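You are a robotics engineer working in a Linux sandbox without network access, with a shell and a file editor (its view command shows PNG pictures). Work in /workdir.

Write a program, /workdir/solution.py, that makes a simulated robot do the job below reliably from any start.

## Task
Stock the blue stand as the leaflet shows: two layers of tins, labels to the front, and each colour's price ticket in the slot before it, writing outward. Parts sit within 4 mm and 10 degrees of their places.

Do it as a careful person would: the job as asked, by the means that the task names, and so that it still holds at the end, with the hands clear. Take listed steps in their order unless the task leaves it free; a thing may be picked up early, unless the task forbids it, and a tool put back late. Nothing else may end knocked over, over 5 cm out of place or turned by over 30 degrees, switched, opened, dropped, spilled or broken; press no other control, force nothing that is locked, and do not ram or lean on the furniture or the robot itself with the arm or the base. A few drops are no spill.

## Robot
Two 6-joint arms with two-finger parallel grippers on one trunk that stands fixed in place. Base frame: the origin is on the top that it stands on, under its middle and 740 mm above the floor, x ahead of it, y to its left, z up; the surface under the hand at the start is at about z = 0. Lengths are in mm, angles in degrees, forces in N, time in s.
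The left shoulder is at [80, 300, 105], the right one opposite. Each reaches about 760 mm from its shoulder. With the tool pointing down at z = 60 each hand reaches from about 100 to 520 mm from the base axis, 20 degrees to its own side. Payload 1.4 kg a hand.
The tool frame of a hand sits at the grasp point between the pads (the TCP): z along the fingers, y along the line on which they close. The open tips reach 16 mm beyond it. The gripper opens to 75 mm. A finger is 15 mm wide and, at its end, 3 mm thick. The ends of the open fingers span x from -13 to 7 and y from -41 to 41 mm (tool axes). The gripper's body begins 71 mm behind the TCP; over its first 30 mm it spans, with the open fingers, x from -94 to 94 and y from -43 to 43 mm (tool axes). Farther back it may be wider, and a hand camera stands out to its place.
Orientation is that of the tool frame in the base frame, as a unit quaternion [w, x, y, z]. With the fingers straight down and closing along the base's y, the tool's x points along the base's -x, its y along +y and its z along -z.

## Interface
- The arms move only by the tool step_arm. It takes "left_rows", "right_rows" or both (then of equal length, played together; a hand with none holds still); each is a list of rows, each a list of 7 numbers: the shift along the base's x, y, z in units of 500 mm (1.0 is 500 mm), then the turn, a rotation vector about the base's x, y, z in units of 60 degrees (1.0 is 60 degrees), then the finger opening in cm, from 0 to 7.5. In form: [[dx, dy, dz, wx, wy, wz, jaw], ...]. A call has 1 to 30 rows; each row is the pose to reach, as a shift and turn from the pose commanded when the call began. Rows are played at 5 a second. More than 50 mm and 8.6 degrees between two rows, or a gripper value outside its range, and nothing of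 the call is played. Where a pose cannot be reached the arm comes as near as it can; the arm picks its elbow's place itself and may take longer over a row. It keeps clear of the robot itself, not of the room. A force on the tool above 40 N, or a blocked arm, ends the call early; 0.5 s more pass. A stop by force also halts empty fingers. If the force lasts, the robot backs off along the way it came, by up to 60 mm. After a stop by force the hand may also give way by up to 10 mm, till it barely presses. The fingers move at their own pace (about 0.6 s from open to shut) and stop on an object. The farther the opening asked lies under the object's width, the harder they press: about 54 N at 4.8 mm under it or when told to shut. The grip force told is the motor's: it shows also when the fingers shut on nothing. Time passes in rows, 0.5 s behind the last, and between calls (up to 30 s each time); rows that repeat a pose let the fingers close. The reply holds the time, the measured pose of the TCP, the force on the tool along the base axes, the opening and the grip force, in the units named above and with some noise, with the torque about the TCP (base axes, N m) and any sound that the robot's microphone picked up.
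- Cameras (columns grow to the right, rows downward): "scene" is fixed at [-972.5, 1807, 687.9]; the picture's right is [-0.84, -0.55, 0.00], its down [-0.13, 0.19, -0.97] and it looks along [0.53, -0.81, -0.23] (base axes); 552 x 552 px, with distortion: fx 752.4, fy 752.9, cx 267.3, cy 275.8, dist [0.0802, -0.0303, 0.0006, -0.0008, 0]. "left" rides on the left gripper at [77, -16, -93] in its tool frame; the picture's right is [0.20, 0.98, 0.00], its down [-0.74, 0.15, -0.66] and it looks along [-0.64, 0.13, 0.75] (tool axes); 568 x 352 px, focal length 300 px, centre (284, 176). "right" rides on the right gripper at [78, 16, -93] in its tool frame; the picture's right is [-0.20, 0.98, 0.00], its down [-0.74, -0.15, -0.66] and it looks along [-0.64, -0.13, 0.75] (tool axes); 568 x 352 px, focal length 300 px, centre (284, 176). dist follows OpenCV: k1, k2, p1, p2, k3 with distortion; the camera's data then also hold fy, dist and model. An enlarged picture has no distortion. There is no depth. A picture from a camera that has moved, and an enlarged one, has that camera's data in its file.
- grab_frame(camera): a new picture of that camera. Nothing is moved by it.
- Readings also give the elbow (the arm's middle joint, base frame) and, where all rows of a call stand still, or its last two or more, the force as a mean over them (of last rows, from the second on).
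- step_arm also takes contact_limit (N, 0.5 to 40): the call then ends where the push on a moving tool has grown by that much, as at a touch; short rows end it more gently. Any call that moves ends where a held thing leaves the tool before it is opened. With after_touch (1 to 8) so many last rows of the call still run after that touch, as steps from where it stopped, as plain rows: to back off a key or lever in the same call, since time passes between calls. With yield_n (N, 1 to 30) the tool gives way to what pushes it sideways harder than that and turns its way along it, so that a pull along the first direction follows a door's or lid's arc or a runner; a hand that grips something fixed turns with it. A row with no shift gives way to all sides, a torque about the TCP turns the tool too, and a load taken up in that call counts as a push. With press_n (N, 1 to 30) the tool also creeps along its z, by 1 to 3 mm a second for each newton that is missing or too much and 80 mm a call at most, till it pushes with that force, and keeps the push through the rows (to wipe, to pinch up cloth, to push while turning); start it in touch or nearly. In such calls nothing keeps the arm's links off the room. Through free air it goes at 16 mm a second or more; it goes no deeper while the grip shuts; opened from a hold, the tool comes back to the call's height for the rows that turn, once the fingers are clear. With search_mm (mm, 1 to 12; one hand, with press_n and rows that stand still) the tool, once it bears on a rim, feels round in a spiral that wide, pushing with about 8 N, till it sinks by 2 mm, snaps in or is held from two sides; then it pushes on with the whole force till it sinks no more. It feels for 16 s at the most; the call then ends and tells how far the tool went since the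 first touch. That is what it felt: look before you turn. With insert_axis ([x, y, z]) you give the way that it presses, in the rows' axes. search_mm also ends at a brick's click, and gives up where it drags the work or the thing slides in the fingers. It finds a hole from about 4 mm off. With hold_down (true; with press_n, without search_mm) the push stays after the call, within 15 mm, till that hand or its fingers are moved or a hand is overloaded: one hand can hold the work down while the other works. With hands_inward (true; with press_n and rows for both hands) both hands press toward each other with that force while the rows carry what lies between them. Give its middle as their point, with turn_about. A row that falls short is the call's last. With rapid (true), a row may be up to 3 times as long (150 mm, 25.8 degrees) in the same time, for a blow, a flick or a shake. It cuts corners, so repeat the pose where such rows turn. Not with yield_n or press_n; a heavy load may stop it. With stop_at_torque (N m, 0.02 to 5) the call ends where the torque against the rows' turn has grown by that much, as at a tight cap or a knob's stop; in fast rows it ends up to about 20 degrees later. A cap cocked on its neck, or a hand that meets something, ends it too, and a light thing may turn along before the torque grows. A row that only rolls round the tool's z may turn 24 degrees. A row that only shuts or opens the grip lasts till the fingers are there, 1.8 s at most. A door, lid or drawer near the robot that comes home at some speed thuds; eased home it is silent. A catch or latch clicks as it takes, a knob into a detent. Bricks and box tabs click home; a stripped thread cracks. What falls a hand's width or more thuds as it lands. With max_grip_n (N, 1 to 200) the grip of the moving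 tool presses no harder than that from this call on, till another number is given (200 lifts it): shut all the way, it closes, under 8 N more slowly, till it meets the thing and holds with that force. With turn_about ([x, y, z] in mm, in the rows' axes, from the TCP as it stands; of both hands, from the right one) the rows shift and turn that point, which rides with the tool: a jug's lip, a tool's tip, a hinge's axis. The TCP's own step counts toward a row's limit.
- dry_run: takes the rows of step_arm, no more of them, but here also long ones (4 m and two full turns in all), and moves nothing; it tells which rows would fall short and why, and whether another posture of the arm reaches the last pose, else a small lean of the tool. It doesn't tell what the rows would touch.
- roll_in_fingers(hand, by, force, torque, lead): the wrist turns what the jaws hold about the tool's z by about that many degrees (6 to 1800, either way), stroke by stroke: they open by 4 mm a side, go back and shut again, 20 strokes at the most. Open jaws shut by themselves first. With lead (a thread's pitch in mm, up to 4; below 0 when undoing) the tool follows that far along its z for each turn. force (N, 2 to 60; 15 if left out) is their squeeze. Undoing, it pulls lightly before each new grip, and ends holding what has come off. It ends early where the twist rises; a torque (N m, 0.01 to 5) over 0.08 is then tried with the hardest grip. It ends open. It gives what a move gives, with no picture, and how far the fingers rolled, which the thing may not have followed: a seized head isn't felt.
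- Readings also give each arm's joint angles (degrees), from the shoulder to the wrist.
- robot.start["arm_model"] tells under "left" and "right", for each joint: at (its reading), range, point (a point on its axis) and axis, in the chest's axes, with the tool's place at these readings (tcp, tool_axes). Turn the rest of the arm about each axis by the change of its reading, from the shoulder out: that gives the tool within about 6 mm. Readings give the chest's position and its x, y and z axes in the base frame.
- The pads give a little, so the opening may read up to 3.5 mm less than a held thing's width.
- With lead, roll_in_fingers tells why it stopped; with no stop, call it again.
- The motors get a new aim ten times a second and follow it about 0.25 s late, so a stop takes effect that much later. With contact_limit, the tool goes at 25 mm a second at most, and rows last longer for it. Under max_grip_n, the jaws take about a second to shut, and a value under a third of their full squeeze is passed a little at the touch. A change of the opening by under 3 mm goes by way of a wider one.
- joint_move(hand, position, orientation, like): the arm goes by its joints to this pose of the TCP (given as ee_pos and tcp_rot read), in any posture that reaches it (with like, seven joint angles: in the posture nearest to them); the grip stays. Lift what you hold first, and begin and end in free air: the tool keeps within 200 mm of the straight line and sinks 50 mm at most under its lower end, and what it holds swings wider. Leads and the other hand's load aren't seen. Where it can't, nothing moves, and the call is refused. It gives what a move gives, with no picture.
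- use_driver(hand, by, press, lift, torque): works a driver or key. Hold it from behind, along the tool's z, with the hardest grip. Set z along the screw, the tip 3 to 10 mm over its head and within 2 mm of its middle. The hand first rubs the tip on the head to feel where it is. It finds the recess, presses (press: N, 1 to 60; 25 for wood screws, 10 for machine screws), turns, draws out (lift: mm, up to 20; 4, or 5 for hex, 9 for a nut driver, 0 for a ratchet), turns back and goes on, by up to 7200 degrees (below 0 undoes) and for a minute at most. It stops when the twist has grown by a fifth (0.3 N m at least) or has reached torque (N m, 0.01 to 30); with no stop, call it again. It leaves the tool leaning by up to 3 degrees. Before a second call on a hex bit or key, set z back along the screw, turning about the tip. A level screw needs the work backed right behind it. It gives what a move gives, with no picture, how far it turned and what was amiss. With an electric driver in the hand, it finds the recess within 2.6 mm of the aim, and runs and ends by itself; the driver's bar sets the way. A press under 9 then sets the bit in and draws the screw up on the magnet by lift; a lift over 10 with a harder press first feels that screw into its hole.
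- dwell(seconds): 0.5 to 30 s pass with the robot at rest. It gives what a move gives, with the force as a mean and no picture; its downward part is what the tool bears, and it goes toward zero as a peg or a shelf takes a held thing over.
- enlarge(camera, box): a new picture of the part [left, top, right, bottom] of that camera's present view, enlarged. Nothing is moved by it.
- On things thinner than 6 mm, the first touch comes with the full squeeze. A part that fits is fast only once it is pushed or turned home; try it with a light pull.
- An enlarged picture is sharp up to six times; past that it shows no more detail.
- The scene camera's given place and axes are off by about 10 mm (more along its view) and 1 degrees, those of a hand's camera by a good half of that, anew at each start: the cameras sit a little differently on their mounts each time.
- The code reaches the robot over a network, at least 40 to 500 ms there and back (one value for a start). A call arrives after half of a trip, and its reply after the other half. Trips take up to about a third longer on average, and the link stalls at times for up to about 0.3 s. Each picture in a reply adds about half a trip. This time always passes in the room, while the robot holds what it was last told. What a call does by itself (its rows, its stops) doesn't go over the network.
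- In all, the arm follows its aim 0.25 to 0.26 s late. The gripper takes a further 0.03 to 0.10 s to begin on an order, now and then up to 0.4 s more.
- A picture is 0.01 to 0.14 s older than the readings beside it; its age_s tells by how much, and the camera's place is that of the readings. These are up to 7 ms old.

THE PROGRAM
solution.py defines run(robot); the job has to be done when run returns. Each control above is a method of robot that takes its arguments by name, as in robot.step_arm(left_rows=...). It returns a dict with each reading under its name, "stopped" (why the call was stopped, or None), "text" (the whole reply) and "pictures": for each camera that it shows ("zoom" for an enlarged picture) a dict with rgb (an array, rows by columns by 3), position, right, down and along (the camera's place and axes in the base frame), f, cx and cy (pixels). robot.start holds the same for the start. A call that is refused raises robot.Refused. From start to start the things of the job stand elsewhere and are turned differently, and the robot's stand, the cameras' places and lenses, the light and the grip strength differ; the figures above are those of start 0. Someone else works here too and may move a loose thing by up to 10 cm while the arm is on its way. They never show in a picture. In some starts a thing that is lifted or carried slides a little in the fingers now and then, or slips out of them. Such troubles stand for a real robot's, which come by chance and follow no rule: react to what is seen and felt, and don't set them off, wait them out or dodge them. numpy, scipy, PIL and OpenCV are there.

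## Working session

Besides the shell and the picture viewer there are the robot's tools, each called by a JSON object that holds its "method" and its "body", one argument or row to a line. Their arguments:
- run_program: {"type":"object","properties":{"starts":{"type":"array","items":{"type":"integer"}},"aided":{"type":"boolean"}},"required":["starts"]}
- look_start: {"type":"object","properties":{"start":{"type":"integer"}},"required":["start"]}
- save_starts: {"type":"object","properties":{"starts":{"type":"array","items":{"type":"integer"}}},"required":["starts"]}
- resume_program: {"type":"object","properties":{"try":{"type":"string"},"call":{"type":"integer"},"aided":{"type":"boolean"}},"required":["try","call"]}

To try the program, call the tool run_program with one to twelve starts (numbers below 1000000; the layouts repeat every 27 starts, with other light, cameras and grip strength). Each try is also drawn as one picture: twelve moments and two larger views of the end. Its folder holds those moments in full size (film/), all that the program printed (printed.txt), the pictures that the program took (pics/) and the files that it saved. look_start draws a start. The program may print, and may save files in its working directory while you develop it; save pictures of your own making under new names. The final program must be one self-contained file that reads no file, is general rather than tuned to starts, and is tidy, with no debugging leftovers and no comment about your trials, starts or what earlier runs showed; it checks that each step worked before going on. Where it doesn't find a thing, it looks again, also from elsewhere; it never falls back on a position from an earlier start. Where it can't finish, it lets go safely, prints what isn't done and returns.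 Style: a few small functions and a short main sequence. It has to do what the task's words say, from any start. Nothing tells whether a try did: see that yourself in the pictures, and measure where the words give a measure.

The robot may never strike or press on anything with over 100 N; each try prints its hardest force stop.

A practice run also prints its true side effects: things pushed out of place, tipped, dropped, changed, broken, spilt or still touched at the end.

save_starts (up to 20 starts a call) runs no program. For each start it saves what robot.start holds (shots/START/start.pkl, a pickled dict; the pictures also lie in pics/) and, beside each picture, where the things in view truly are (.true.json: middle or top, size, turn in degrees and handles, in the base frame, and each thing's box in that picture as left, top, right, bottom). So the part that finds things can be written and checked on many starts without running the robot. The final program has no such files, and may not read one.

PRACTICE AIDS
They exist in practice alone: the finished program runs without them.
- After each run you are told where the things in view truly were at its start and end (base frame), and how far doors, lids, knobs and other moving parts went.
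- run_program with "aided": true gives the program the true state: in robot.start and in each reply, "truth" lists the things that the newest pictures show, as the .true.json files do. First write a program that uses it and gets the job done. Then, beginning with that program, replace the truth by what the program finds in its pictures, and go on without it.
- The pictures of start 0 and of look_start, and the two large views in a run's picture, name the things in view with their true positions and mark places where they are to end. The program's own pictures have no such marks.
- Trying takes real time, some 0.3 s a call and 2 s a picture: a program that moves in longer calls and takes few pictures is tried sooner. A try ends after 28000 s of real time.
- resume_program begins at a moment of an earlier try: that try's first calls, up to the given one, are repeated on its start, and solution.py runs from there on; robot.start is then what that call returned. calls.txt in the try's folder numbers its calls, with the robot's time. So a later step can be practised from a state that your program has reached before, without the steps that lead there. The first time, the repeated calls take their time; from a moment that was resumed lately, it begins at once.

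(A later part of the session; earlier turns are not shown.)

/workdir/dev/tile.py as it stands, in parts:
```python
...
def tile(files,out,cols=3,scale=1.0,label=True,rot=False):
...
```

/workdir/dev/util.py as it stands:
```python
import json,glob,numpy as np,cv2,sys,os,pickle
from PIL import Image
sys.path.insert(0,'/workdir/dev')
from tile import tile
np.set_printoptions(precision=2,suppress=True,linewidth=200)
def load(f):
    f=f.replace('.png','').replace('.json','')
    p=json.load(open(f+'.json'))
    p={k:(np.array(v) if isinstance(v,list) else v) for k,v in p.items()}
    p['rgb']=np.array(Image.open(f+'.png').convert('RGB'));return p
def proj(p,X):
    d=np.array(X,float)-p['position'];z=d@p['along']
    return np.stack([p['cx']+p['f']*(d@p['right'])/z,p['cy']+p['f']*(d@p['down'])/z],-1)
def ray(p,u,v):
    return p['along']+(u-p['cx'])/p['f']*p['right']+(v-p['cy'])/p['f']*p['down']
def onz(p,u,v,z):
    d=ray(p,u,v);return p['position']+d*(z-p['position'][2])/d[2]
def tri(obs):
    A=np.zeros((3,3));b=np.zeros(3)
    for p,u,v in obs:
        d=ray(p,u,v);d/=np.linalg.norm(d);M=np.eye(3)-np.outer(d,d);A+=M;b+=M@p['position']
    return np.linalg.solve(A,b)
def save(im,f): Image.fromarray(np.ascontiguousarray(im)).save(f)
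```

```bash
cd /workdir; cat src/b_vision.py; cat dev/lib.py
```

```text
# ---------------------------------------------------------------- solids (convex, as rows of planes)

def box(low, high):
    return grid(*zip(low, high))


def hull(points):
    return np.unique(ConvexHull(points).equations.round(7), axis=0)


def placed(T, solid):
    return solid @ inv(T)


def distance(solids, points):
    """From each point to the nearest solid; a little short near corners."""
    flat = np.c_[points.reshape(-1, 3), np.ones(points.size // 3)].T.astype(np.float32)
    return np.min([(s.astype(np.float32) @ flat).max(0) for s in solids], 0).reshape(points.shape[:-1])


def first_hit(solids, rays):
    """How far rays from the origin get, in multiples of their length."""
    nearest = np.full(rays.shape[:-1], np.inf)
    for s in solids:
        slope = rays @ s[:, :3].T + 1e-12
        t = -s[:, 3] / slope
        enter, leave = np.where(slope < 0, t, 0).max(-1), np.where(slope > 0, t, np.inf).min(-1)
        nearest = np.where(enter < leave, np.minimum(enter, nearest), nearest)
    return nearest


def outline(corners, step):
    """Points along a closed polygon and the direction at each, as rows of six."""
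    rows = []
    for a, b in zip(corners, np.roll(corners, -1, 0)):
        n = int(norm(b - a) / step) + 1
        rows += [np.r_[a + (b - a) * (k + .5) / n, (b - a) / norm(b - a)] for k in range(n) if norm(b - a) > 2]
    return np.array(rows).reshape(-1, 6)


# ---------------------------------------------------------------- fitting models to pictures

class Picture:
    def __init__(self, data):
        self.rgb = np.array(data['rgb'], np.float32)
        self.rgb *= 170 / np.percentile(self.rgb[::4, ::4].mean(-1), 90)
        self.f, self.centre = data['f'], np.array([data['cx'], data['cy']]) - .5
        self.size = np.array(self.rgb.shape[1::-1])

    def pixels(self, points):
        return points[..., :2] / np.maximum(points[..., 2:], 1) * self.f + self.centre

    def rays(self, pixels):
        return np.concatenate([(pixels - self.centre) / self.f, np.ones_like(pixels[..., :1])], -1)

    def inside(self, pixels, rim=2):
        return ((pixels >= rim) & (pixels <= self.size - 1 - rim)).all(-1)

    def across(self, M, edges):
        """Where edge points of a model at pose M show, and the unit normals there."""
        at = self.pixels(apply(M, edges[:, :3]))
        along = self.pixels(apply(M, edges[:, :3] + .5 * edges[:, 3:6])) - at
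        return at, along[:, ::-1] * [1, -1] / (norm(along)[:, None] + 1e-9)

    def unhidden(self, points, solids, rim):
        """Which points (camera frame) show, with that many pixels to spare."""
        at = self.pixels(points)
        around = at + rim * np.array([[[1, 0]], [[-1, 0]], [[0, 1]], [[0, -1]]])
        return self.inside(at) & (points[:, 2] > 20) & (first_hit(solids, self.rays(around)) > points[:, 2]).all(0)


def sample(image, pixels):
    flat = pixels.reshape(-1, pixels.shape[-2], 2).astype(np.float32)
    values = cv2.remap(image, flat, None, cv2.INTER_LINEAR, borderMode=cv2.BORDER_REPLICATE)
    return values.reshape(pixels.shape[:-1] + image.shape[2:])


def search(score, covariance, rounds, count=800):
    """Cross-entropy search for the small move with the best score(moves, round, mean)."""
    mean, spread, weight = np.zeros(6), covariance, np.linalg.inv(covariance)
    for k in range(rounds):
        moves = RNG.multivariate_normal(mean, spread, count if k else 5 * count)
        scores = score(moves, k, mean) - .003 * (moves @ weight * moves).sum(1)
        best = moves[np.argsort(-scores)[:25]]
        mean, spread = best.mean(0), 1.3 * np.cov(best.T) + .03 * spread
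    return mean


def find_edges(picture, M, edges, reach):
    """Look along each edge's normal for its step. Rows: point, direction, colour weights (0: any step)."""
    at, normal = picture.across(M, edges)
    steps = np.arange(-reach - 3, reach + 3.1, .5)
    line = at[:, None] + steps[:, None] * normal[:, None]
    colours = sum(sample(picture.rgb, line + k * normal[:, None, ::-1] * [1, -1]) for k in (-.8, 0, .8)) / 3
    slope = 2 * gaussian_filter1d(colours, 1.4, axis=1, order=1)
    strength = np.where(edges[:, 6:].any(1)[:, None], (slope * edges[:, None, 6:]).sum(-1), .6 * norm(slope))
    peak = (strength > np.roll(strength, 1, 1)) & (strength >= np.roll(strength, -1, 1)) & (strength > 3)
    peak &= picture.inside(line, 1) & (abs(steps) <= reach)
    row, k = np.arange(len(at)), (peak * np.minimum(strength, 20) * (1 - .5 * abs(steps) / reach)).argmax(1)
    a, b, c = (strength[row, k + i] for i in (-1, 0, 1))
    offset = steps[k] + .25 * (a - c) / np.minimum(a - 2 * b + c, -1e-6)
    return peak[row, k], at + normal * offset[:, None], normal


def refine(picture, M, edges_at, prior, covariance, reaches):
    """Fit the pose M to a model's edges. Gives the pose, what the picture tells of it, and which edges fit."""
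    weight = np.linalg.inv(covariance)
    for reach in reaches:
        edges = edges_at(M)
        if len(edges) < 10:
            return M, np.zeros((6, 6)), np.zeros(1, bool)
        found, target, normal = find_edges(picture, M, edges, reach)
        for _ in range(3):
            points = apply(M, edges[:, :3])
            error = ((target - picture.pixels(points)) * normal).sum(1)
            push = np.c_[normal, -(normal * points[:, :2]).sum(1) / points[:, 2]] * picture.f / points[:, 2:] @ M[:3, :3]
            J = np.c_[push, np.cross(edges[:, :3], push)]
            trust = found / (1 + (4 * error / reach) ** 2)
            information = J.T * trust @ J
            gradient = J.T @ (trust * error) - weight @ to_vector(inv(prior) @ M)
            M = M @ from_vector(np.linalg.solve(information + weight, gradient))
    return M, information, found & (abs(error) < .8)


def spread(*deviations):
    """Covariance of a pose from its deviations: three in mm, three in degrees."""
    return np.diag((np.array(deviations) * np.repeat([1, DEG], 3)) ** 2)


def silhouette(picture, M, solids, edges, colour):
    """Those edges that bound the solids in the picture, with the step expected there."""
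    solids = [placed(M, s) for s in solids]
    at, normal = picture.across(M, edges)
    hits = first_hit(solids, picture.rays(at + np.array([1.5, -1.5, .1, -.1])[:, None, None] * normal))
    depth, clear = apply(M, edges[:, :3])[:, 2], np.isinf(hits)
    keep = (clear[0] != clear[1]) & (clear[2] | clear[3]) & (abs(hits[:2].min(0) - depth) < .06 * depth)
    return np.c_[edges, np.outer(np.where(clear[0], -1, 1), colour)][keep]


# ---------------------------------------------------------------- the stand (x toward its back, y along the row)

FLOOR, RAIL_TOP, SLOT_X, WALL_Y, PITCH = 18, 20, -72, 224.1, 55.5
BLUE, DARK = np.array([-1, 0, 1]), -np.ones(3) / 3
SIDE_WALL = ([(-58.9, 18), (-58.9, 40.2), (20.7, 48.4), (63.6, 48.4), (63.6, 18)],
             [(20.7, 48.4), (50.8, 83), (63.6, 83), (63.6, 48.4)])
BLUE_PRISMS = [  # profile in x and z, from y, to y
    ([(-80.5, 0), (-80.5, RAIL_TOP), (-62.3, RAIL_TOP), (-62.3, 18)], -240, 240),
    ([(-37.5, 18), (-37.5, 21.1), (-32.6, 21.1), (-30, 18)], -WALL_Y, WALL_Y),
    ([(38.6, 18), (38.6, 21.4), (33.4, 21.4), (30, 18)], -WALL_Y, WALL_Y),
    ([(61.1, 85.3), (60.4, 86), (60.4, 96.1), (61.1, 96.8), (74.1, 96.8), (74.8, 96.1), (74.8, 85.3)], -238.8, 238.8),
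] + [(profile, s * WALL_Y, s * 239.7) for profile in SIDE_WALL for s in (1, -1)]
BLUE_ENDS = [[np.array([(x, y, z) for x, z in profile]) for y in span] for profile, *span in BLUE_PRISMS]
BLUE_SOLIDS = [hull(np.vstack(ends)) for ends in BLUE_ENDS]
BLUE_EDGES = np.vstack([outline(end, 6) for ends in BLUE_ENDS for end in ends]
                       + [np.split(outline(np.array(pair), 8), 2)[0] for ends in BLUE_ENDS for pair in zip(*ends)])
SLOT_YS = PITCH * np.array([3, 1, -1, -3])
SLOT_EDGES = np.vstack([  # the dark openings, with extra points at their short ends
    np.vstack([outline(corners, 10)] + [outline(corners[i:i + 2], 2)[:3] for i in (0, 2)])
    for corners in (np.array([(-2.5, -34.25, 0), (2.5, -34.25, 0), (2.5, 34.25, 0), (-2.5, 34.25, 0)])
                    + (SLOT_X, y, RAIL_TOP) for y in SLOT_YS)])
STAND_PATCHES = np.vstack([np.c_[grid([x], np.linspace(-215, 215, 15), [z]), [w] * 15] for x, z, w in (
    (-78, 20, 2), (-66, 20, 1), (-50, 18, -2), (-35, 21, 1), (-18, 18, -1), (18, 18, -1), (35, 21, 1), (50, 18, -1),
    (68, 98, 2), (-95, 0, -2))] + [np.c_[grid(np.linspace(-55, 15, 6), [y, -y], [z]), [w] * 12] for y, z, w in (
        (234, 44, 4), (200, 18, -2), (265, 30, -2))])


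def stand_edges(picture, M, blockers):
    slots = np.c_[SLOT_EDGES, np.tile(DARK, (len(SLOT_EDGES), 1))]
    slots = slots[picture.unhidden(apply(M, slots[:, :3] + [0, 0, 1]), [placed(M, s) for s in BLUE_SOLIDS[3:]], 0)]
    edges = BLUE_EDGES[picture.inside(picture.pixels(apply(M, BLUE_EDGES[:, :3])))]
    edges = np.vstack([silhouette(picture, M, BLUE_SOLIDS, edges, BLUE), slots])
    return edges[picture.unhidden(apply(M, edges[:, :3]), blockers, 4)]


def fit_stand(picture, M, covariance, blockers):
    """The stand's pose in the camera frame, from a guess that is about as far off as the covariance says."""
    prior, probes = M, apply(M @ from_vector(RNG.multivariate_normal(np.zeros(6), covariance, 30)), STAND_PATCHES[:, :3])
    seen = picture.inside(picture.pixels(probes.mean(0))) & (probes[..., 2].min(0) > 20)
    doubt = np.median(norm(picture.pixels(probes).std(0))[seen]) if seen.any() else 0
    if doubt > 3:
        blueness = picture.rgb @ BLUE / (picture.rgb.sum(-1) + 60)
        blue = np.clip((blueness - np.percentile(blueness, 30) - .09) * 25, 0, 1).astype(np.float32)
        blurs = np.geomspace(min(doubt / 3, 9), 1.2, 10)

        def score(moves, k, mean):
            at = picture.pixels(apply(M @ from_vector(moves), STAND_PATCHES[:, :3]))
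            return sample(cv2.GaussianBlur(blue, (0, 0), blurs[k]), at) * picture.inside(at) @ STAND_PATCHES[:, 3] / 100
        M = M @ from_vector(search(score, covariance, len(blurs)))
    return refine(picture, M, lambda M: stand_edges(picture, M, blockers), prior, covariance, (8, 5, 3, 2, 2))
import sys;sys.path.insert(0,'/workdir/dev')
from util import *
import time
for f in sorted(glob.glob('/workdir/src/[a-b]_*.py')): exec(compile(open(f).read(),f,'exec'))
def fingers(gap):
    v = np.vstack([box((-11, 0, 15), (5, 3, 16)), box((-88, 0, -80), (14, 22, -62))]) + [0, gap / 2, 0]
    return [v, v * [1, -1, 1]]
BASE={'left':shift(60,300,105),'right':shift(60,-300,105)}
def draw(pic,M,edges,ok=None,k=2,im=None):
    if im is None: im=cv2.resize(pic.rgb.clip(0,255).astype(np.uint8),None,fx=k,fy=k,interpolation=cv2.INTER_CUBIC)
    for i,u in enumerate(pic.pixels(apply(M,edges[:,:3]))):
        if abs(u).max()<3000: cv2.circle(im,tuple(np.round(((u+.5)*k-.5)*8).astype(int)),8,(0,255,0) if ok is None or len(ok)!=len(edges) or ok[i] else (255,0,0),-1,cv2.LINE_AA,3)
    return im
KIND={'sardine tin':0,'chili sardine tin':1,'corned beef tin':2,'meat loaf tin':3}
def things(L):
    T={}
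    for e in L:
        t=e['truth'];t=t['things'] if isinstance(t,dict) else t
        for a in t or []: T[tuple(a['centre'])]=a
    return list(T.values())
def cam_of(e,x):
    k=4+12*(e['arm']=='right');mt=e['mount']@from_vector(x[k+6:k+12]);S=shift(*x[:3])@turn(2,x[3])
    C=S@inv(e['M']) if 'M' in e else links(BASE[e['arm']],e['q']+x[k:k+6])[-1]@mt
    return C,mt
```

```bash
cd /workdir; cat dev/e5.py dev/t4.py dev/t5.py dev/t6.py dev/tinm.py dev/t8.py dev/ba2.py dev/util.py
```

```text
import pickle
def box(lo, hi): return grid(*zip(lo, hi))
def hull(points): return np.unique(ConvexHull(points).equations.round(6), axis=0)
def distance(parts, X):
    planes = np.vstack(parts).astype(np.float32); starts = np.cumsum([0] + [len(p) for p in parts[:-1]])
    d = planes[:, :3] @ X.reshape(-1, 3).T.astype(np.float32) + planes[:, 3:]
    return np.min([d[s:s+len(p)].max(0) for s, p in zip(starts, parts)], 0).reshape(X.shape[:-1])
def depth(parts, origin, D):
    out = np.full(D.shape[:-1], np.inf)
    for p in parts:
        k = D @ p[:, :3].T; t = -(p[:, :3] @ origin + p[:, 3]) / np.where(abs(k) < 1e-9, 1e-9, k)
        a, b = np.where(k < 0, t, 0).max(-1), np.where(k >= 0, t, 1e9).min(-1)
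        out = np.minimum(out, np.where(a < b, a, np.inf))
    return out
def fingers(gap):
    v = np.vstack([box((-11, 0, 15), (5, 3, 16)), box((-88, 0, -80), (14, 22, -62))]) + [0, gap / 2, 0]
    return [v, v * [1, -1, 1]]
def cam(p): return pose(Rotation.from_matrix(np.array([p['right'], p['down'], p['along']]).T).as_matrix(), p['position'])
LOG = []
class Arm:
    def __init__(s, robot, name):
        s.robot, s.name = robot, name; s.side = 1 if name == 'left' else -1
        s.base = shift(60, 300 * s.side, 105); s.take(robot.start); s.aim = s.reading; s.jaw = 75
        s.mount = inv(s.reading) @ cam(robot.start['pictures'][name])
    def take(s, o):
        w, *v = o[s.name + '_tcp_rot']
        s.reading = pose(Rotation.from_quat(v + [w]).as_matrix(), o[s.name + '_ee_pos']); s.q = joints(s.base, s.reading); s.gap = o[s.name + '_finger_gap']
    def move(s, path, step=35):
        path = np.vstack([s.q, path]); dense = np.vstack([np.linspace(a, b, 20) for a, b in zip(path, path[1:])])
        T = links(s.base, dense)[-1]; d = to_vector(inv(T[:-1]) @ T[1:])
        arc = np.r_[0, np.cumsum(np.maximum(norm(d[:, :3]), norm(d[:, 3:]) * 300))]
        at = np.linspace(0, arc[-1], int(arc[-1] / step) + 2)[1:]
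        T = links(s.base, np.array([np.interp(at, arc, c) for c in dense.T]).T)[-1]
        for i in range(0, len(T), 30):
            P = T[i:i + 30]
            rows = np.c_[(P[:, :3, 3] - s.aim[:3, 3]) / 500, to_vector(P @ inv(s.aim))[:, 3:] / DEG / 60, [s.jaw / 10] * len(P)]
            o = s.robot.step_arm(**{s.name + '_rows': rows.tolist()}); s.take(o); s.aim = P[-1]
            if o['stopped']: print('STOP', o['stopped']); s.aim = s.reading; break
        s.prev = path[-2]
    def snap(s, tag):
        o = s.robot.grab_frame(camera=s.name); p = dict(o['pictures'][s.name]); p['rgb'] = np.array(p['rgb'])
        LOG.append(dict(tag=tag, arm=s.name, pic=p, q=s.q, prev=s.prev, aim=joints(s.base, s.aim), gap=s.gap, truth=o.get('truth'), mount=s.mount))
def safe(arm, q):
    F = links(arm.base, q)
    X = np.concatenate([apply(F[-1], [[0, 40, 16], [0, -40, 16], [85, 0, -103], [-88, 50, -71], [-88, -50, -71], [-44, 0, -166]]), apply(F[3], [[-95, 0, 74], [0, 0, 0]])], -2)
    parts = [hull(box((-999, -999, -9), (999, 999, 140))), hull(box((385, -999, 0), (999, 999, 330))), hull(box((-60, -60, 0), (60, 60, 999))),
             hull(box((-999, -999, 0), (999, -520, 999))), hull(box((-999, 500, 0), (999, 999, 999))), hull(box((-999, -999, 0), (60, 999, 999)))]
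    return (distance(parts, X).min(-1) > 25) & (margin(q) > 4)
def views(arm, targets, n, far):
    q = RNG.uniform([-70, -45, 40, 110, -45, -108], [70, 50, 135, 185, 45, 108], (6000, 6)) * DEG
    q[:, 3] -= q[:, 1] + q[:, 2]; q = q[safe(arm, q)]
    C = links(arm.base, q)[-1] @ arm.mount; P = apply(inv(C), targets); uv = P[..., :2] / np.maximum(P[..., 2:], 1) * 300 + [284, 176]
    pix = grid(np.arange(0, 568, 8), np.arange(0, 352, 8)); D = np.c_[(pix - [284, 176]) / 300, np.ones(len(pix))] @ arm.mount[:3, :3].T
    free = np.isinf(depth([hull(f) for f in fingers(75)], arm.mount[:3, 3], D)).reshape(71, 44)
    ok = (uv > 20).all(-1) & (uv < [548, 332]).all(-1); i = (uv / 8).astype(int) * ok[..., None]
    d = C[:, None, :3, 3] - targets
    seen = ok & free[i[..., 0], i[..., 1]] & (norm(d) < far) & (d[..., 2] > .55 * norm(d))
    need = np.ones(len(targets)); out = []
    for k in range(n):
        score = seen @ need
        for o in out: score = score * (1 - np.exp(-(norm(q - o) / .7) ** 2))
        b = score.argmax(); out.append(q[b]); need *= 1 - .6 * seen[b]
    return out
def go(arm, q):
    home = np.array([arm.q[0] / 2 + q[0] / 2, -25 * DEG, 85 * DEG, 80 * DEG, 0, arm.q[5] / 2 + q[5] / 2])
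    direct = safe(arm, np.linspace(arm.q, q, 30)).all()
    arm.move([q] if direct else [home, q])
def run(robot):
    arms = [Arm(robot, n) for n in ('left', 'right')]
    for a in arms:
        T = shift(z=30) @ a.reading; up = joints(a.base, T)
        a.move([up, joints(a.base, shift(*(np.array([-25 * np.cos(up[0]), -25 * np.sin(up[0]), 60]) + T[:3, 3])) @ grip(up[0], 25 * DEG))])
        a.move([[a.q[0], -25 * DEG, 85 * DEG, 80 * DEG, 0, 0]]); a.move([[0, -25 * DEG, 85 * DEG, 80 * DEG, 0, 0]])
    for a in arms:
        for tag, targets, n, far in (('stand', grid(np.linspace(210, 370, 4), np.linspace(-300, 200, 11), [20]), 12, 520),
                                     ('tray', grid(np.linspace(150, 490, 8), np.linspace(120, 520, 9) if a.side > 0 else np.linspace(-610, -230, 9), [92]), 6, 420)):
            for q in views(a, targets, n, far):
                go(a, q); a.snap(tag)
        go(a, np.array([0, -25, 85, 80, 0, 0]) * DEG)
    pickle.dump(LOG, open('log.pkl', 'wb'))
from lib import *
def cam(e,x):
    F=links(BASE[e['arm']],e['q']+x[...,:6]);return F[-1]@e['mount']@from_vector(x[...,6:12])
def rel(e,x):
    k=4+12*(e['arm']=='right')
    return inv(cam(e,x[...,k:k+12]))@shift(x[...,0],x[...,1],x[...,2])@turn(2,x[...,3])
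x0=np.r_[305,-50,0,0,np.zeros(24)];s0=np.r_[40,80,1,4*DEG,np.tile(np.r_[[2.2*DEG]*6,[5]*3,[.7*DEG]*3],2)]
RE=spread(.7,.7,.7,.25,.25,.25)
def jac(e,x,M):
    V=to_vector(inv(M)@rel(e,x+np.vstack([0*s0,np.diag(s0)*1e-4])));return V[0],(V[1:]-V[0]).T*1e4
def lever(M):
    A=to_vector(inv(M)@from_vector(np.eye(6)*1e-5)@M).T*1e5;return A@RE@A.T
out={}
for d in sys.argv[1:]:
    L=pickle.load(open(d+'/log.pkl','rb'));x=x0.copy();P=np.eye(28);obs=[];ims=[]
    for e in L:
        t=time.time();pic=Picture(e['pic']);M=rel(e,x);_,J=jac(e,x,M);cov=J@P@J.T+lever(M)
        k=4+12*(e['arm']=='right');mt=e['mount']@from_vector(x[k+6:k+12])
        bl=[placed(inv(mt),hull(f)) for f in fingers(e['gap'])]
        M1,H,ok=fit_stand(pic,M,cov,bl);dv=to_vector(inv(M)@M1)
        good=ok.sum()>50 and ok.mean()>.55
        if good:
            W=np.linalg.inv(np.linalg.inv(H+np.linalg.inv(cov)*1e-3)*4+lever(M1));obs.append((e,M1,W));e['M']=M1;e['H']=H
            for it in range(3):
                A=np.eye(28);b=-(x-x0)/s0
                for ee,Mo,Wo in obs:
                    r,J=jac(ee,x,Mo);w=1/(1+r@Wo@r/20);A+=w*J.T@Wo@J;b-=w*J.T@Wo@r
                P=np.linalg.inv(A);x=x+P@b*s0
        print(e['tag'][0],e['arm'][0],len(ok),'%.2f'%ok.mean(),int(good),'chi %.0f'%(dv@np.linalg.solve(cov,dv)),'%.1fs'%(time.time()-t),end=' | ')
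        ims.append(draw(pic,M1,stand_edges(pic,M1,bl),ok,1))
    print('\n',d,x[:3],x[3]/DEG,x[4:10]/DEG,x[10:13],x[13:16]/DEG,x[16:22]/DEG,x[22:25],x[25:]/DEG)
    pickle.dump((x,[{k:v for k,v in e.items() if k!='pic'} for e in L]),open(d+'/cal.pkl','wb'))
tile(ims[:12]+ims[18:24],'dev/a.png',3,rot=True)
from lib import *
from scipy.optimize import least_squares
def chain(base,q,dl):
    F=[base]
    for i,(o,a) in enumerate(CHAIN): F.append(F[-1]@o@dl[i]@turn(a,q[...,i]))
    return F[-1]@TCP
def torque(base,q):
    F=links(base,q);G=apply(F[-1],[[-44,0,-110]])[:,0]
    return np.stack([(np.cross(G-f[:,:3,3],[0,0,-1])*f[:,:3,a]).sum(1) for f,(o,a) in zip(F,CHAIN)],1)
SIG=dict(off=np.r_[[3*DEG]*6],mount=np.r_[[6]*3,[.7*DEG]*3],flex=np.r_[1,[1*DEG/300]*2,[1*DEG/150]*3],play=np.full(6,.4*DEG),dirn=np.full(6,.3*DEG),
  lens=np.full(3,2.),tilt=np.full(2,.5*DEG),gain=np.full(6,.01),sin=np.full(12,.5*DEG),f=np.full(1,.01),skew=np.full(10,.3*DEG),st=np.full(2,.5*DEG),sc=np.full(1,.01))
def fit(L,use,verbose=False):
    base=BASE[L[0]['arm']];q=np.array([e['q'] for e in L]);tq=torque(base,q);dirn=np.sign(np.array([e['aim']-e['q'] for e in L]));M=np.array([e['M'] for e in L])
    Ws=[]
    for e in L:
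        A=to_vector(inv(e['M'])@from_vector(np.eye(6)*1e-5)@e['M']).T*1e5
        Hc=A.T@e['H']@A;Ws.append(np.linalg.cholesky(np.linalg.inv(np.linalg.inv(Hc+1e-6*np.eye(6))*2+spread(.2,.2,.2,.05,.05,.05))).T)
    Ws=np.array(Ws);sig=np.concatenate([[50,50,.5,.05]]+[SIG[k] for k in use])
    def parts(z):
        z=z*sig;p={k:0*v for k,v in SIG.items()};i=4
        for k in use: p[k]=z[i:i+len(SIG[k])];i+=len(SIG[k])
        return z[:4],p
    def res(z):
        s,p=parts(z);qq=q+p['off']+p['flex']*tq+p['play']*np.tanh(tq/3)+p['dirn']*dirn+p['gain']*(q-q.mean(0))+p['sin'][:6]*np.sin(q)+p['sin'][6:]*np.cos(q)
        dl=[turn(0,p['tilt'][0])@turn(1,p['tilt'][1]),shift()]+[shift(z=l) for l in p['lens']]+[shift()]
        for i in range(1,6):
            a=CHAIN[i][1];dl[i]=dl[i]@turn((a+1)%3,p['skew'][2*i-2])@turn((a+2)%3,p['skew'][2*i-1])
        C=chain(base,qq,dl)@L[0]['mount']@from_vector(p['mount'])
        return to_vector(inv(C)@shift(305+s[0],-80+s[1],s[2])@turn(2,s[3])@turn(0,p['st'][0])@turn(1,p['st'][1])@inv(pose(M[:,:3,:3],M[:,:3,3]*(1+p['sc']))))
    r=least_squares(lambda z:np.r_[(Ws@res(z)[...,None]).ravel(),z],np.zeros(len(sig)),method='lm')
    e=res(r.x);ev=2*r.cost+np.linalg.slogdet(r.jac.T@r.jac)[1]
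    return ev,np.sqrt((e**2).mean(0))/np.r_[1,1,1,[DEG]*3],parts(r.x),2*r.cost/len(L)/6
D=[]
for d in sorted(glob.glob('runs/009*/cal.pkl')):
    x,L=pickle.load(open(d,'rb'))
    for a in ('left','right'): D.append([e for e in L if e['arm']==a and 'M' in e and e['tag']=='stand'])
if __name__=='__main__':
  b=['off','mount']
  for use in eval(sys.argv[1]):
    R=[fit(L,b+use) for L in D];print(use,'ev %.1f chi %.2f'%(np.mean([r[0] for r in R]),np.mean([r[3] for r in R])),np.median([r[1] for r in R],0))
    for k in use:
        v=np.array([r[2][1][k]/SIG[k] for r in R]);print('   ',k,'mean',v.mean(0),'sd',v.std(0))
from lib import *
from scipy.signal import fftconvolve
from scipy.ndimage import maximum_filter
def lids(pic,C,z,bl):
    xs,ys=np.arange(80,580,1.),np.arange(-680,620,1.)
    P=apply(inv(C),grid(xs,ys,[z])).reshape(len(xs),len(ys),3);uv=pic.pixels(P)
    free=np.isinf(first_hit(bl,pic.rays(grid(np.arange(0,568,4),np.arange(0,352,4))))).reshape(142,88).T.astype(np.float32)
    ok=pic.inside(uv)&(P[...,2]>30)&(norm(P)<2.2*(C[2,3]-z))&(norm(P)<520)&(sample(free,uv/4)>.9)
    top=cv2.GaussianBlur(np.log(sample(pic.rgb,uv)+25),(0,0),.7);gx,gy=np.gradient(top,axis=(0,1));g=((gx+1j*gy)**2).sum(-1)
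    g=g/(abs(g)+.004)*ok
    k=np.arange(-29,30)[:,None]+1j*np.arange(-29,30);ring=np.clip(2.2-abs(abs(k)-26),0,1);ring/=ring.sum()
    cover=fftconvolve(ok,ring,'same');s=fftconvolve(g,ring*np.exp(-2j*np.angle(k)),'same').real/np.maximum(cover,.7)*(cover>.6)
    i,j=np.nonzero((s==maximum_filter(s,41))&(s>.2))
    sub=lambda a,b,c:.5*(a-c)/(a-2*b+c)
    return np.c_[xs[i]+sub(s[i-1,j],s[i,j],s[i+1,j]),ys[j]+sub(s[i,j-1],s[i,j],s[i,j+1]),s[i,j],cover[i,j]]
if __name__=='__main__':
  OBS=[];fp=[]
  for d in sorted(glob.glob('runs/009*/cal.pkl')):
    x,Lc=pickle.load(open(d,'rb'));L=pickle.load(open(d.replace('cal','log'),'rb'));th=[t for t in things(L) if 'tin' in t['name']];XY=np.array([t['centre'][:2] for t in th]);E=[]
    for n,(e,ec) in enumerate(zip(L,Lc)):
        C,mt=cam_of(ec,x);pic=Picture(e['pic']);bl=[placed(inv(mt),hull(f)) for f in fingers(75)]
        for l in lids(pic,C,91,bl):
            k=norm(XY-l[:2]).argmin()
            if norm(XY[k]-l[:2])<25: OBS.append((d,n,th[k],l,C));E.append(np.r_[XY[k],l[:2]-XY[k],l[2]])
            else: fp.append(l[2])
    E=np.array(E);E=E[E[:,4]>.35];print(d,len(E),'stand yaw %.2f'%(x[3]/DEG),'L',np.median(E[E[:,1]>0,2:4],0),E[E[:,1]>0,2:4].std(0),'R',np.median(E[E[:,1]<0,2:4],0),E[E[:,1]<0,2:4].std(0))
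  print(np.histogram([o[3][2] for o in OBS],np.arange(.2,.9,.05))[0],np.histogram(fp,np.arange(.2,.9,.05))[0])
  pickle.dump(OBS,open('dev/lids.pkl','wb'))
from lib import *
TINT = np.array([(-1, .6, .4), (1, -.6, -.4), (.4, .6, -1), (1, -.5, -.5)])
NOSE = np.array([-70, -29, 0, 31]) * DEG
g0=dict(r1=26.8,z1=43.3,rb=26.5,r2=26.9,z2=39.5,z3=-40,r4=26.8,z4=-43.3,p0=-153,p1=-87,pb=-19,pt=31.5,b0=90,b1=146,bb=-19,bt=4,t0=-55,t1=55,tb=21,tt=36)
def wall(azimuth, z, radius):
    azimuth, z = np.broadcast_arrays(azimuth, z)
    return np.stack([-radius * np.cos(azimuth), -radius * np.sin(azimuth), z], -1)
def ring(a, z, r, colour, sign=1):
    return np.c_[wall(a, z, r), sign * wall(a + np.pi / 2, 0, 1), np.tile(colour, (len(a), 1))]
def post(a, z, r, colour, sign=1):
    return np.c_[wall(a, z, r), np.tile([0, 0, sign, *colour], (len(z), 1))]
def all_edges(eye, kind, g):
    g=type('G',(),g);a=np.arange(0,360,5)*DEG;t=TINT[kind];none=np.zeros(3)
    mid=np.arctan2(-eye[1],-eye[0]);half=np.arccos(min(26.5/norm(eye[:2]),1));zs=np.arange(-38,39,3.)
    E=[ring(a,g.z1,g.r1,none),ring(a,g.z2,g.r2,t,-1),ring(a,g.z3,g.rb,t),ring(a,g.z4,g.r4,none),post(mid+half,zs,g.rb,none),post(mid-half,zs,g.rb,none)]
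    for a0,a1,z0,z1 in ((g.p0,g.p1,g.pb,g.pt),(g.b0,g.b1,g.bb,g.bt),(g.t0,g.t1,g.tb,g.tt))[:3 if kind<2 else 2]:
        aa=np.linspace(a0,a1,12)[1:-1]*DEG;zz=np.linspace(z0,z1,12)[1:-1]
        E+=[ring(aa,z1,g.rb,t),ring(aa,z0,g.rb,t,-1),post(a0*DEG,zz,g.rb,t),post(a1*DEG,zz,g.rb,t,-1)]
    return np.vstack(E),np.concatenate([[i]*len(e) for i,e in enumerate(E)])
def select(pic,M,E,cls,bl):
    eye=inv(M)[:3,3];n=E[:,:3]*[1,1,0]/26.6;v=eye-E[:,:3];c=(n*v).sum(1)/norm(v)
    ok=np.where(cls==0,c<0,np.where((cls==4)|(cls==5),norm(eye[:2])>.3*norm(eye),np.where(cls==1,c>.08,c>.25)))
    return ok&pic.unhidden(apply(M,E[:,:3]),bl,2)
TIN=hull(np.vstack([wall(np.arange(16)*np.pi/8,z,27.3) for z in (-43.75,43.75)]))
def edges_fn(pic,kind,g,bl):
    def f(M):
        E,cls=all_edges(inv(M)[:3,3],kind,g);return E[select(pic,M,E,cls,bl)]
    return f
from tinm import *
OBS=[o for o in pickle.load(open('dev/lids.pkl','rb')) if o[3][2]>.5];cur=None;D=[];ims=[]
g=pickle.load(open('dev/g.pkl','rb')) if os.path.exists('dev/g.pkl') else g0
for d,n,t,l,C in OBS:
    if d!=cur: cur=d;x,Lc=pickle.load(open(d,'rb'));L=pickle.load(open(d.replace('cal','log'),'rb'))
    T=shift(l[0],l[1],47.5)@turn(2,(t['yaw']+90)*DEG+x[3]);M=inv(C)@T;k=KIND[t['name']]
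    if norm(M[:3,3])>330 or 'M' not in Lc[n]: continue
    pic=Picture(L[n]['pic']);mt=cam_of(Lc[n],x)[1];bl=[placed(inv(mt),hull(f)) for f in fingers(75)]
    bl+=[placed(inv(C)@shift(o[3][0],o[3][1],47.5),TIN) for o in OBS if o[0]==d and o[1]==n and o[3] is not l]
    M1,H,ok=refine(pic,M,edges_fn(pic,k,g,bl),M,spread(3,3,1,.3,.3,.5),(5,3,2,2))
    E,cls=all_edges(inv(M1)[:3,3],k,g);s=select(pic,M1,E,cls,bl)
    if s.sum()<60: continue
    f,tg,nn=find_edges(pic,M1,E[s],2);D.append(dict(M=M1,M0=M,k=k,idx=np.nonzero(s)[0][f],tg=tg[f],n=nn[f],cls=cls[s][f],tot=np.bincount(cls[s],minlength=18),d=d,i=n,t=t,C=C))
    if len(ims)<40 and s.sum()>130 and len(D)%2:
        im=draw(pic,M1,E[s],ok,3);u=(pic.pixels(M1[:3,3])*3).astype(int);ims.append(np.pad(im,((150,150),(150,150),(0,0)))[max(u[1],0):u[1]+300,max(u[0],0):u[0]+300])
print(len(D));tile(ims[:20],'dev/a.png',5,rot=True)
keys=[k for k in g if k!='r1x'];sig=np.array([.3 if k[0]=='r' else 2 for k in keys]);v=np.array([g[k] for k in keys],float);v0=np.array([g0[k] for k in keys])
def res(o,M,v): return ((o['tg']-pic.pixels(apply(M,all_edges(inv(o['M'])[:3,3],o['k'],dict(zip(keys,v)))[0][o['idx'],:3])))*o['n']).sum(1)
for it in range(2):
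    A=np.diag(1/sig**2)*10;b=-A@(v-v0)
    for o in D:
        r=res(o,o['M'],v);Jp=np.array([res(o,o['M']@from_vector(e*1e-4),v)-r for e in np.eye(6)]).T*1e4;Jg=np.array([res(o,o['M'],v+e*1e-3)-r for e in np.eye(len(v))]).T*1e3
        w=1/(1+(r/.5)**2);W=np.linalg.inv(spread(9,9,1,.3,.3,.5));Hp=np.linalg.inv(Jp.T*w@Jp+W);K=Jg.T*w@Jp;bp=-Jp.T@(w*r)-W@to_vector(inv(o['M0'])@o['M'])
        A+=Jg.T*w@Jg-K@Hp@K.T;b+=-Jg.T@(w*r)-K@Hp@bp;o['tmp']=Hp,K,bp;o['r']=r
    dv=np.linalg.solve(A,b);v+=dv
    for o in D: Hp,K,bp=o['tmp'];o['M']=o['M']@from_vector(Hp@(bp-K.T@dv))
g=dict(zip(keys,v));print({k:round(float(a),2) for k,a in g.items()});pickle.dump(g,open('dev/g.pkl','wb'));pickle.dump(D,open('dev/tinobs.pkl','wb'))
for k in range(4):
    r=np.concatenate([o['r'] for o in D if o['k']==k]);c=np.concatenate([o['cls'] for o in D if o['k']==k]);tot=sum(o['tot'] for o in D if o['k']==k)
    print(k,' '.join('%d:%.2f/%.2f/%.0f%%'%(i,np.median(r[c==i]),np.median(abs(r[c==i])),100*(c==i).sum()/tot[i]) for i in range(18) if (c==i).sum()>20))
from tinm import *
G0=dict(F=18,rf=-81.3,rb=-63.1,rh=20.5,r0=0,L=242,si=30,st=33,so=38.1,sh=21,si2=30,st2=33,so2=38.4,sh2=22,wi=226.3,wo=241.6,wf=-59.9,wh=40.3,wk=20.8,wkh=48.8,wk2=51,wh2=84.1,wb=64.6,cf=60.6,cb=75.2,c0=85.5,c1=98,cr=1.2,cL=240.8,sx=-72.3,sw=2.2,sl=34.75,sp=112,sz=20.5,yc=0,w0=18)
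def prisms(g):
    g=type('G',(),g);F=g.F
    W=([(g.wf,F),(g.wf,g.wh),(g.wk,g.wkh),(g.wb,g.wkh),(g.wb,F)],[(g.wk,g.wkh),(g.wk2,g.wh2),(g.wb,g.wh2),(g.wb,g.wkh)])
    P=[([(g.rf,g.r0),(g.rf,g.rh),(g.rb,g.rh),(g.rb,F)],-g.L,g.L),([(-g.so,F),(-g.so,g.sh),(-g.st,g.sh),(-g.si,F)],-g.wi,g.wi),([(g.so2,F),(g.so2,g.sh2),(g.st2,g.sh2),(g.si2,F)],-g.wi,g.wi),
     ([(g.cf+g.cr,g.c0),(g.cf,g.c0+g.cr),(g.cf,g.c1-g.cr),(g.cf+g.cr,g.c1),(g.cb-g.cr,g.c1),(g.cb,g.c1-g.cr),(g.cb,g.c0)],-g.cL,g.cL)]+[(p,s*g.wi,s*g.wo) for p in W for s in (1,-1)]
    ends=[[np.array([(x,y+g.yc,z) for x,z in p]) for y in span] for p,*span in P]
    seg=[(a,b) for e in ends for c in e for a,b in zip(c,np.roll(c,-1,0))]+[pr for e in ends for pr in zip(*e)];n=len(seg)
    for y in (1.5,.5,-.5,-1.5):
        c=np.array([(-g.sw,-g.sl,0),(g.sw,-g.sl,0),(g.sw,g.sl,0),(-g.sw,g.sl,0)])+(g.sx,y*g.sp+g.yc,g.sz);seg+=list(zip(c,np.roll(c,-1,0)))
    return ends,np.array(seg),n
_,S0,NB=prisms(G0);ln=norm(S0[:,1]-S0[:,0]);cnt=np.where(np.arange(len(S0))>=NB,np.where(ln<8,3,7),(ln/7).astype(int)+(ln>2))
SI=np.repeat(np.arange(len(S0)),cnt);SF=np.concatenate([(np.arange(c)+.5)/c for c in cnt])
def pts(g):
    S=prisms(g)[1][SI];d=S[:,1]-S[:,0];return np.c_[S[:,0]+d*SF[:,None],d/norm(d)[:,None]]
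def sedges(pic,M,g,bl,E,sol):
    E=np.c_[E,np.arange(len(E))];b=E[SI<NB];s=E[SI>=NB];s=s[pic.unhidden(apply(M,s[:,:3]+[0,0,1]),[placed(M,x) for x in sol[3:]],0)]
    b=b[pic.inside(pic.pixels(apply(M,b[:,:3])))];b=silhouette(pic,M,sol,b,BLUE);A=np.vstack([b,np.c_[s,np.tile(DARK,(len(s),1))]])
    A=A[pic.unhidden(apply(M,A[:,:3]),bl,4)];return np.delete(A,6,1),A[:,6].astype(int)
if __name__=='__main__':
  G=pickle.load(open('dev/G2.pkl','rb')) if os.path.exists('dev/G2.pkl') else G0;gt=pickle.load(open('dev/g.pkl','rb'))
  E=pts(G);sol=[hull(np.vstack(e)) for e in prisms(G)[0]];LID=pickle.load(open('dev/lids.pkl','rb'));D=[]
  for d in sorted(glob.glob('runs/009*/cal.pkl')):
    x,Lc=pickle.load(open(d,'rb'));L=pickle.load(open(d.replace('cal','log'),'rb'));W=shift(-310,-round(x[1]/50)*50)
    th=[t for t in things(L) if 'tin' in t['name']];TT=[W@shift(*t['centre'][:2],47.5)@turn(2,(t['yaw']+90)*DEG) for t in th]
    for n,(e,ec) in enumerate(zip(L,Lc)):
        if 'M' not in ec or np.sqrt(np.diag(np.linalg.inv(ec['H']+1e-9*np.eye(6)))[:3]).max()>2: continue
        pic=Picture(e['pic']);mt=cam_of(ec,x)[1];M=ec['M'];fb=[placed(inv(mt),hull(f)) for f in fingers(75)]+[placed(inv(mt),hull(box((-90,-60,-105),(0,60,-72))))]
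        bl=fb+[placed(M@T,TIN) for T in TT]
        M,H,ok=refine(pic,M,lambda M:sedges(pic,M,G,bl,E,sol)[0],M,spread(5,5,5,1,1,1),(4,2,2));A,idx=sedges(pic,M,G,bl,E,sol);f,tg,nn=find_edges(pic,M,A,2)
        o=dict(M=M,idx=idx[f],tg=tg[f],n=nn[f],X=np.zeros((0,3)),d=d,i=n)
        for t,T in zip(th,TT):
            l=[b for b in LID if b[0]==d and b[1]==n and b[2]['centre']==t['centre'] and b[3][2]>.5]
            if not l: continue
            k=KIND[t['name']];b2=fb+[placed(M@U,TIN) for U in TT if U is not T];M1=M@T
            M1,H,ok=refine(pic,M1,edges_fn(pic,k,gt,b2),M1,spread(3,3,2,.3,.3,.5),(5,3,2));TE,cls=all_edges(inv(M1)[:3,3],k,gt);s=select(pic,M1,TE,cls,b2)&((cls!=1)|(k<2))&(cls!=3)
            if s.sum()<30: continue
            f,tg,nn=find_edges(pic,M1,TE[s],2);f&=np.arange(len(f))%2==0;o['X']=np.vstack([o['X'],apply(T,TE[s][f,:3])]);o['tg']=np.vstack([o['tg'],tg[f]]);o['n']=np.vstack([o['n'],nn[f]])
        D.append(o)
  keys=list(G0);v=np.array([G[k] for k in keys],float);v0=np.array([G0[k] for k in keys]);sig=np.array([.01 if k=='yc' else 1.5 for k in keys])
  for it in range(4):
    P=pts(dict(zip(keys,v)))[:,:3];dP=np.array([pts(dict(zip(keys,v+e*1e-3)))[:,:3]-P for e in np.eye(len(v))])*1e3;A=np.diag(1/sig**2)*10;b=-A@(v-v0);R=[]
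    for o in D:
        X=np.vstack([P[o['idx']],o['X']]);Q=apply(o['M'],X);r=((o['tg']-pic.pixels(Q))*o['n']).sum(1);nn=o['n'];m=len(o['idx'])
        push=np.c_[nn,-(nn*Q[:,:2]).sum(1)/Q[:,2]]*pic.f/Q[:,2:]@o['M'][:3,:3];Jp=np.c_[push,np.cross(X,push)];Jg=np.zeros((len(r),len(v)));Jg[:m]=(dP[:,o['idx']]*push[:m]).sum(-1).T
        w=1/(1+(r/np.where(np.arange(len(r))<m,.4,1.))**2);Hp=np.linalg.inv(Jp.T*w@Jp+1e-4*np.eye(6));K=Jg.T*w@Jp;bp=Jp.T@(w*r);A+=Jg.T*w@Jg-K@Hp@K.T;b+=Jg.T@(w*r)-K@Hp@bp;o['tmp']=Hp,K,bp;R.append((r[:m],r[m:]))
    dv=np.linalg.solve(A,b);v+=dv
    for o in D: Hp,K,bp=o['tmp'];o['M']=o['M']@from_vector(Hp@(bp-K.T@dv))
    print(len(D),[np.median(abs(np.concatenate([r[i] for r in R]))).round(3) for i in (0,1)])
  sd=np.sqrt(np.diag(np.linalg.inv(A)));print(' '.join('%s=%.2f(%.2f)'%a for a in zip(keys,v,sd)));pickle.dump(dict(zip(keys,v)),open('dev/G2.pkl','wb'))
import json,glob,numpy as np,cv2,sys,os,pickle
from PIL import Image
sys.path.insert(0,'/workdir/dev')
from tile import tile
np.set_printoptions(precision=2,suppress=True,linewidth=200)
def load(f):
    f=f.replace('.png','').replace('.json','')
    p=json.load(open(f+'.json'))
    p={k:(np.array(v) if isinstance(v,list) else v) for k,v in p.items()}
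    p['rgb']=np.array(Image.open(f+'.png').convert('RGB'));return p
def proj(p,X):
    d=np.array(X,float)-p['position'];z=d@p['along']
    return np.stack([p['cx']+p['f']*(d@p['right'])/z,p['cy']+p['f']*(d@p['down'])/z],-1)
def ray(p,u,v):
    return p['along']+(u-p['cx'])/p['f']*p['right']+(v-p['cy'])/p['f']*p['down']
def onz(p,u,v,z):
    d=ray(p,u,v);return p['position']+d*(z-p['position'][2])/d[2]
def tri(obs):
    A=np.zeros((3,3));b=np.zeros(3)
    for p,u,v in obs:
        d=ray(p,u,v);d/=np.linalg.norm(d);M=np.eye(3)-np.outer(d,d);A+=M;b+=M@p['position']
    return np.linalg.solve(A,b)
def save(im,f): Image.fromarray(np.ascontiguousarray(im)).save(f)
```

View /workdir/start0/pics/000_scene.png

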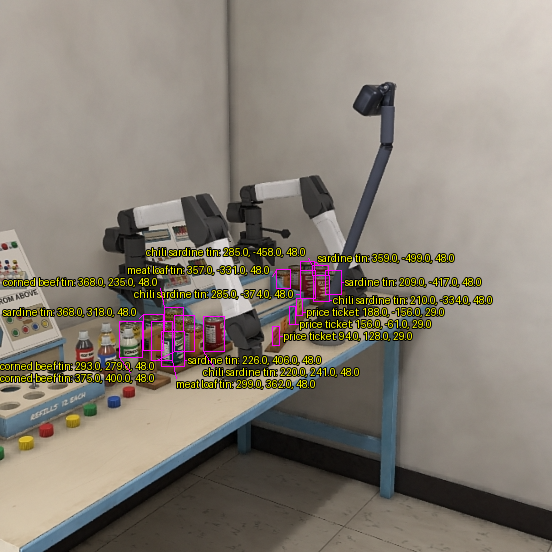

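```bash
cd /workdir; cat dev/tile.py; cat dev/t9.py; ls runs/007_start4/pics runs/009_start0 | head -60; cat > dev/v1.py <<'E'
from lib import *
L=pickle.load(open('runs/009_start0/log.pkl','rb'))
tile([L[i]['pic']['rgb'] for i in (0,1,2,3,5,12,18,19,20,30)][:9],'dev/a.png',3,rot=True)
E
python3 dev/v1.py
```

```text
import sys,numpy as np,cv2
from PIL import Image
def tile(files,out,cols=3,scale=1.0,label=True,rot=False):
    ims=[np.array(Image.open(f).convert('RGB')) if isinstance(f,str) else f for f in files]
    if rot: ims=[i[::-1,::-1] for i in ims]
    ims=[cv2.resize(i,None,fx=scale,fy=scale,interpolation=cv2.INTER_AREA if scale<1 else cv2.INTER_CUBIC) for i in ims]
    h=max(i.shape[0] for i in ims); w=max(i.shape[1] for i in ims)
    rows=(len(ims)+cols-1)//cols
    M=np.zeros((rows*h,cols*w,3),np.uint8)
    for k,i in enumerate(ims):
        if i.ndim==2: i=np.dstack([i]*3)
        i=np.ascontiguousarray(i)
        if label: cv2.putText(i,files[k].split('/')[-1][:-4] if isinstance(files[k],str) else str(k),(3,14),0,.5,(255,0,255),1)
        M[k//cols*h:k//cols*h+i.shape[0],k%cols*w:k%cols*w+i.shape[1]]=i
    Image.fromarray(M).save(out)
if __name__=='__main__':
    tile(sys.argv[4:],sys.argv[1],int(sys.argv[2]),abs(float(sys.argv[3])),rot=sys.argv[3].startswith('-'))
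from tinm import *
from scipy.optimize import least_squares
D=pickle.load(open('dev/tinobs.pkl','rb'));g=pickle.load(open('dev/g.pkl','rb'))
pic=Picture(dict(rgb=np.ones((352,568,3)),f=300.4,cx=284,cy=176))
ds=sorted({o['d'] for o in D});X={d:pickle.load(open(d,'rb')) for d in ds}
for o in D:
    e=X[o['d']][1][o['i']];o['S']=e['M'];o['H']=e['H'];o['P']=all_edges(inv(o['M'])[:3,3],o['k'],g)[0][o['idx'],:3]
D=[o for o in D if np.sqrt(np.diag(np.linalg.inv(o['H']))[:3]).max()<2 and o['k']<2 or np.sqrt(np.diag(np.linalg.inv(o['H']))[:3]).max()<1.5];print(len(D))
def unpack(z,o):
    s=z[5+3*ds.index(o['d']):][:3];x=X[o['d']][0];t=o['t']
    T=inv(shift(x[0]+s[0],x[1]+s[1],z[0])@turn(2,s[2]/300)@turn(1,z[1]/300)@turn(0,z[2]/300))@shift(t['centre'][0],t['centre'][1],47.5)@turn(2,(t['yaw']+90)*DEG)
    S=o['S'].copy();S[:3,3]*=1+z[3]/100
    return S@T
def res(z):
    out=[]
    for o in D:
        r=((o['tg']-pic.pixels(apply(unpack(z,o),o['P'])))*o['n']).sum(1);out.append(r[::3])
    return np.r_[np.concatenate(out),z[4]]
r=least_squares(res,np.zeros(5+3*len(ds)),loss='soft_l1',f_scale=.5);print('dz %.2f pitch %.2f roll %.2f scale%% %.2f'%(r.x[0],r.x[1]/300/DEG,r.x[2]/300/DEG,r.x[3]),np.median(abs(r.fun)))
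for i,d in enumerate(ds): print(d,X[d][0][:2]+r.x[5+3*i:][:2],r.x[7+3*i]/300/DEG,sum(o['d']==d for o in D))
runs/007_start4/pics:
000_left.json
000_left.png
000_right.json
000_right.png
000_scene.json
000_scene.png
005_left.json
005_left.png
007_left.json
007_left.png
010_left.json
010_left.png
012_left.json
012_left.png
015_left.json
015_left.png
018_left.json
018_left.png
020_left.json
020_left.png
021_zoom.json
021_zoom.png
023_left.json
023_left.png
025_left.json
025_left.png
028_left.json
028_left.png
030_left.json
030_left.png
033_left.json
033_left.png
036_left.json
036_left.png
038_left.json
038_left.png
041_left.json
041_left.png
043_left.json
043_left.png
046_left.json
046_left.png
047_zoom.json
047_zoom.png
049_left.json
049_left.png
051_left.json
051_left.png
053_left.json
053_left.png
056_left.json
056_left.png
058_left.json
058_left.png
061_left.json
061_left.png
064_left.json
064_left.png
066_left.json
```

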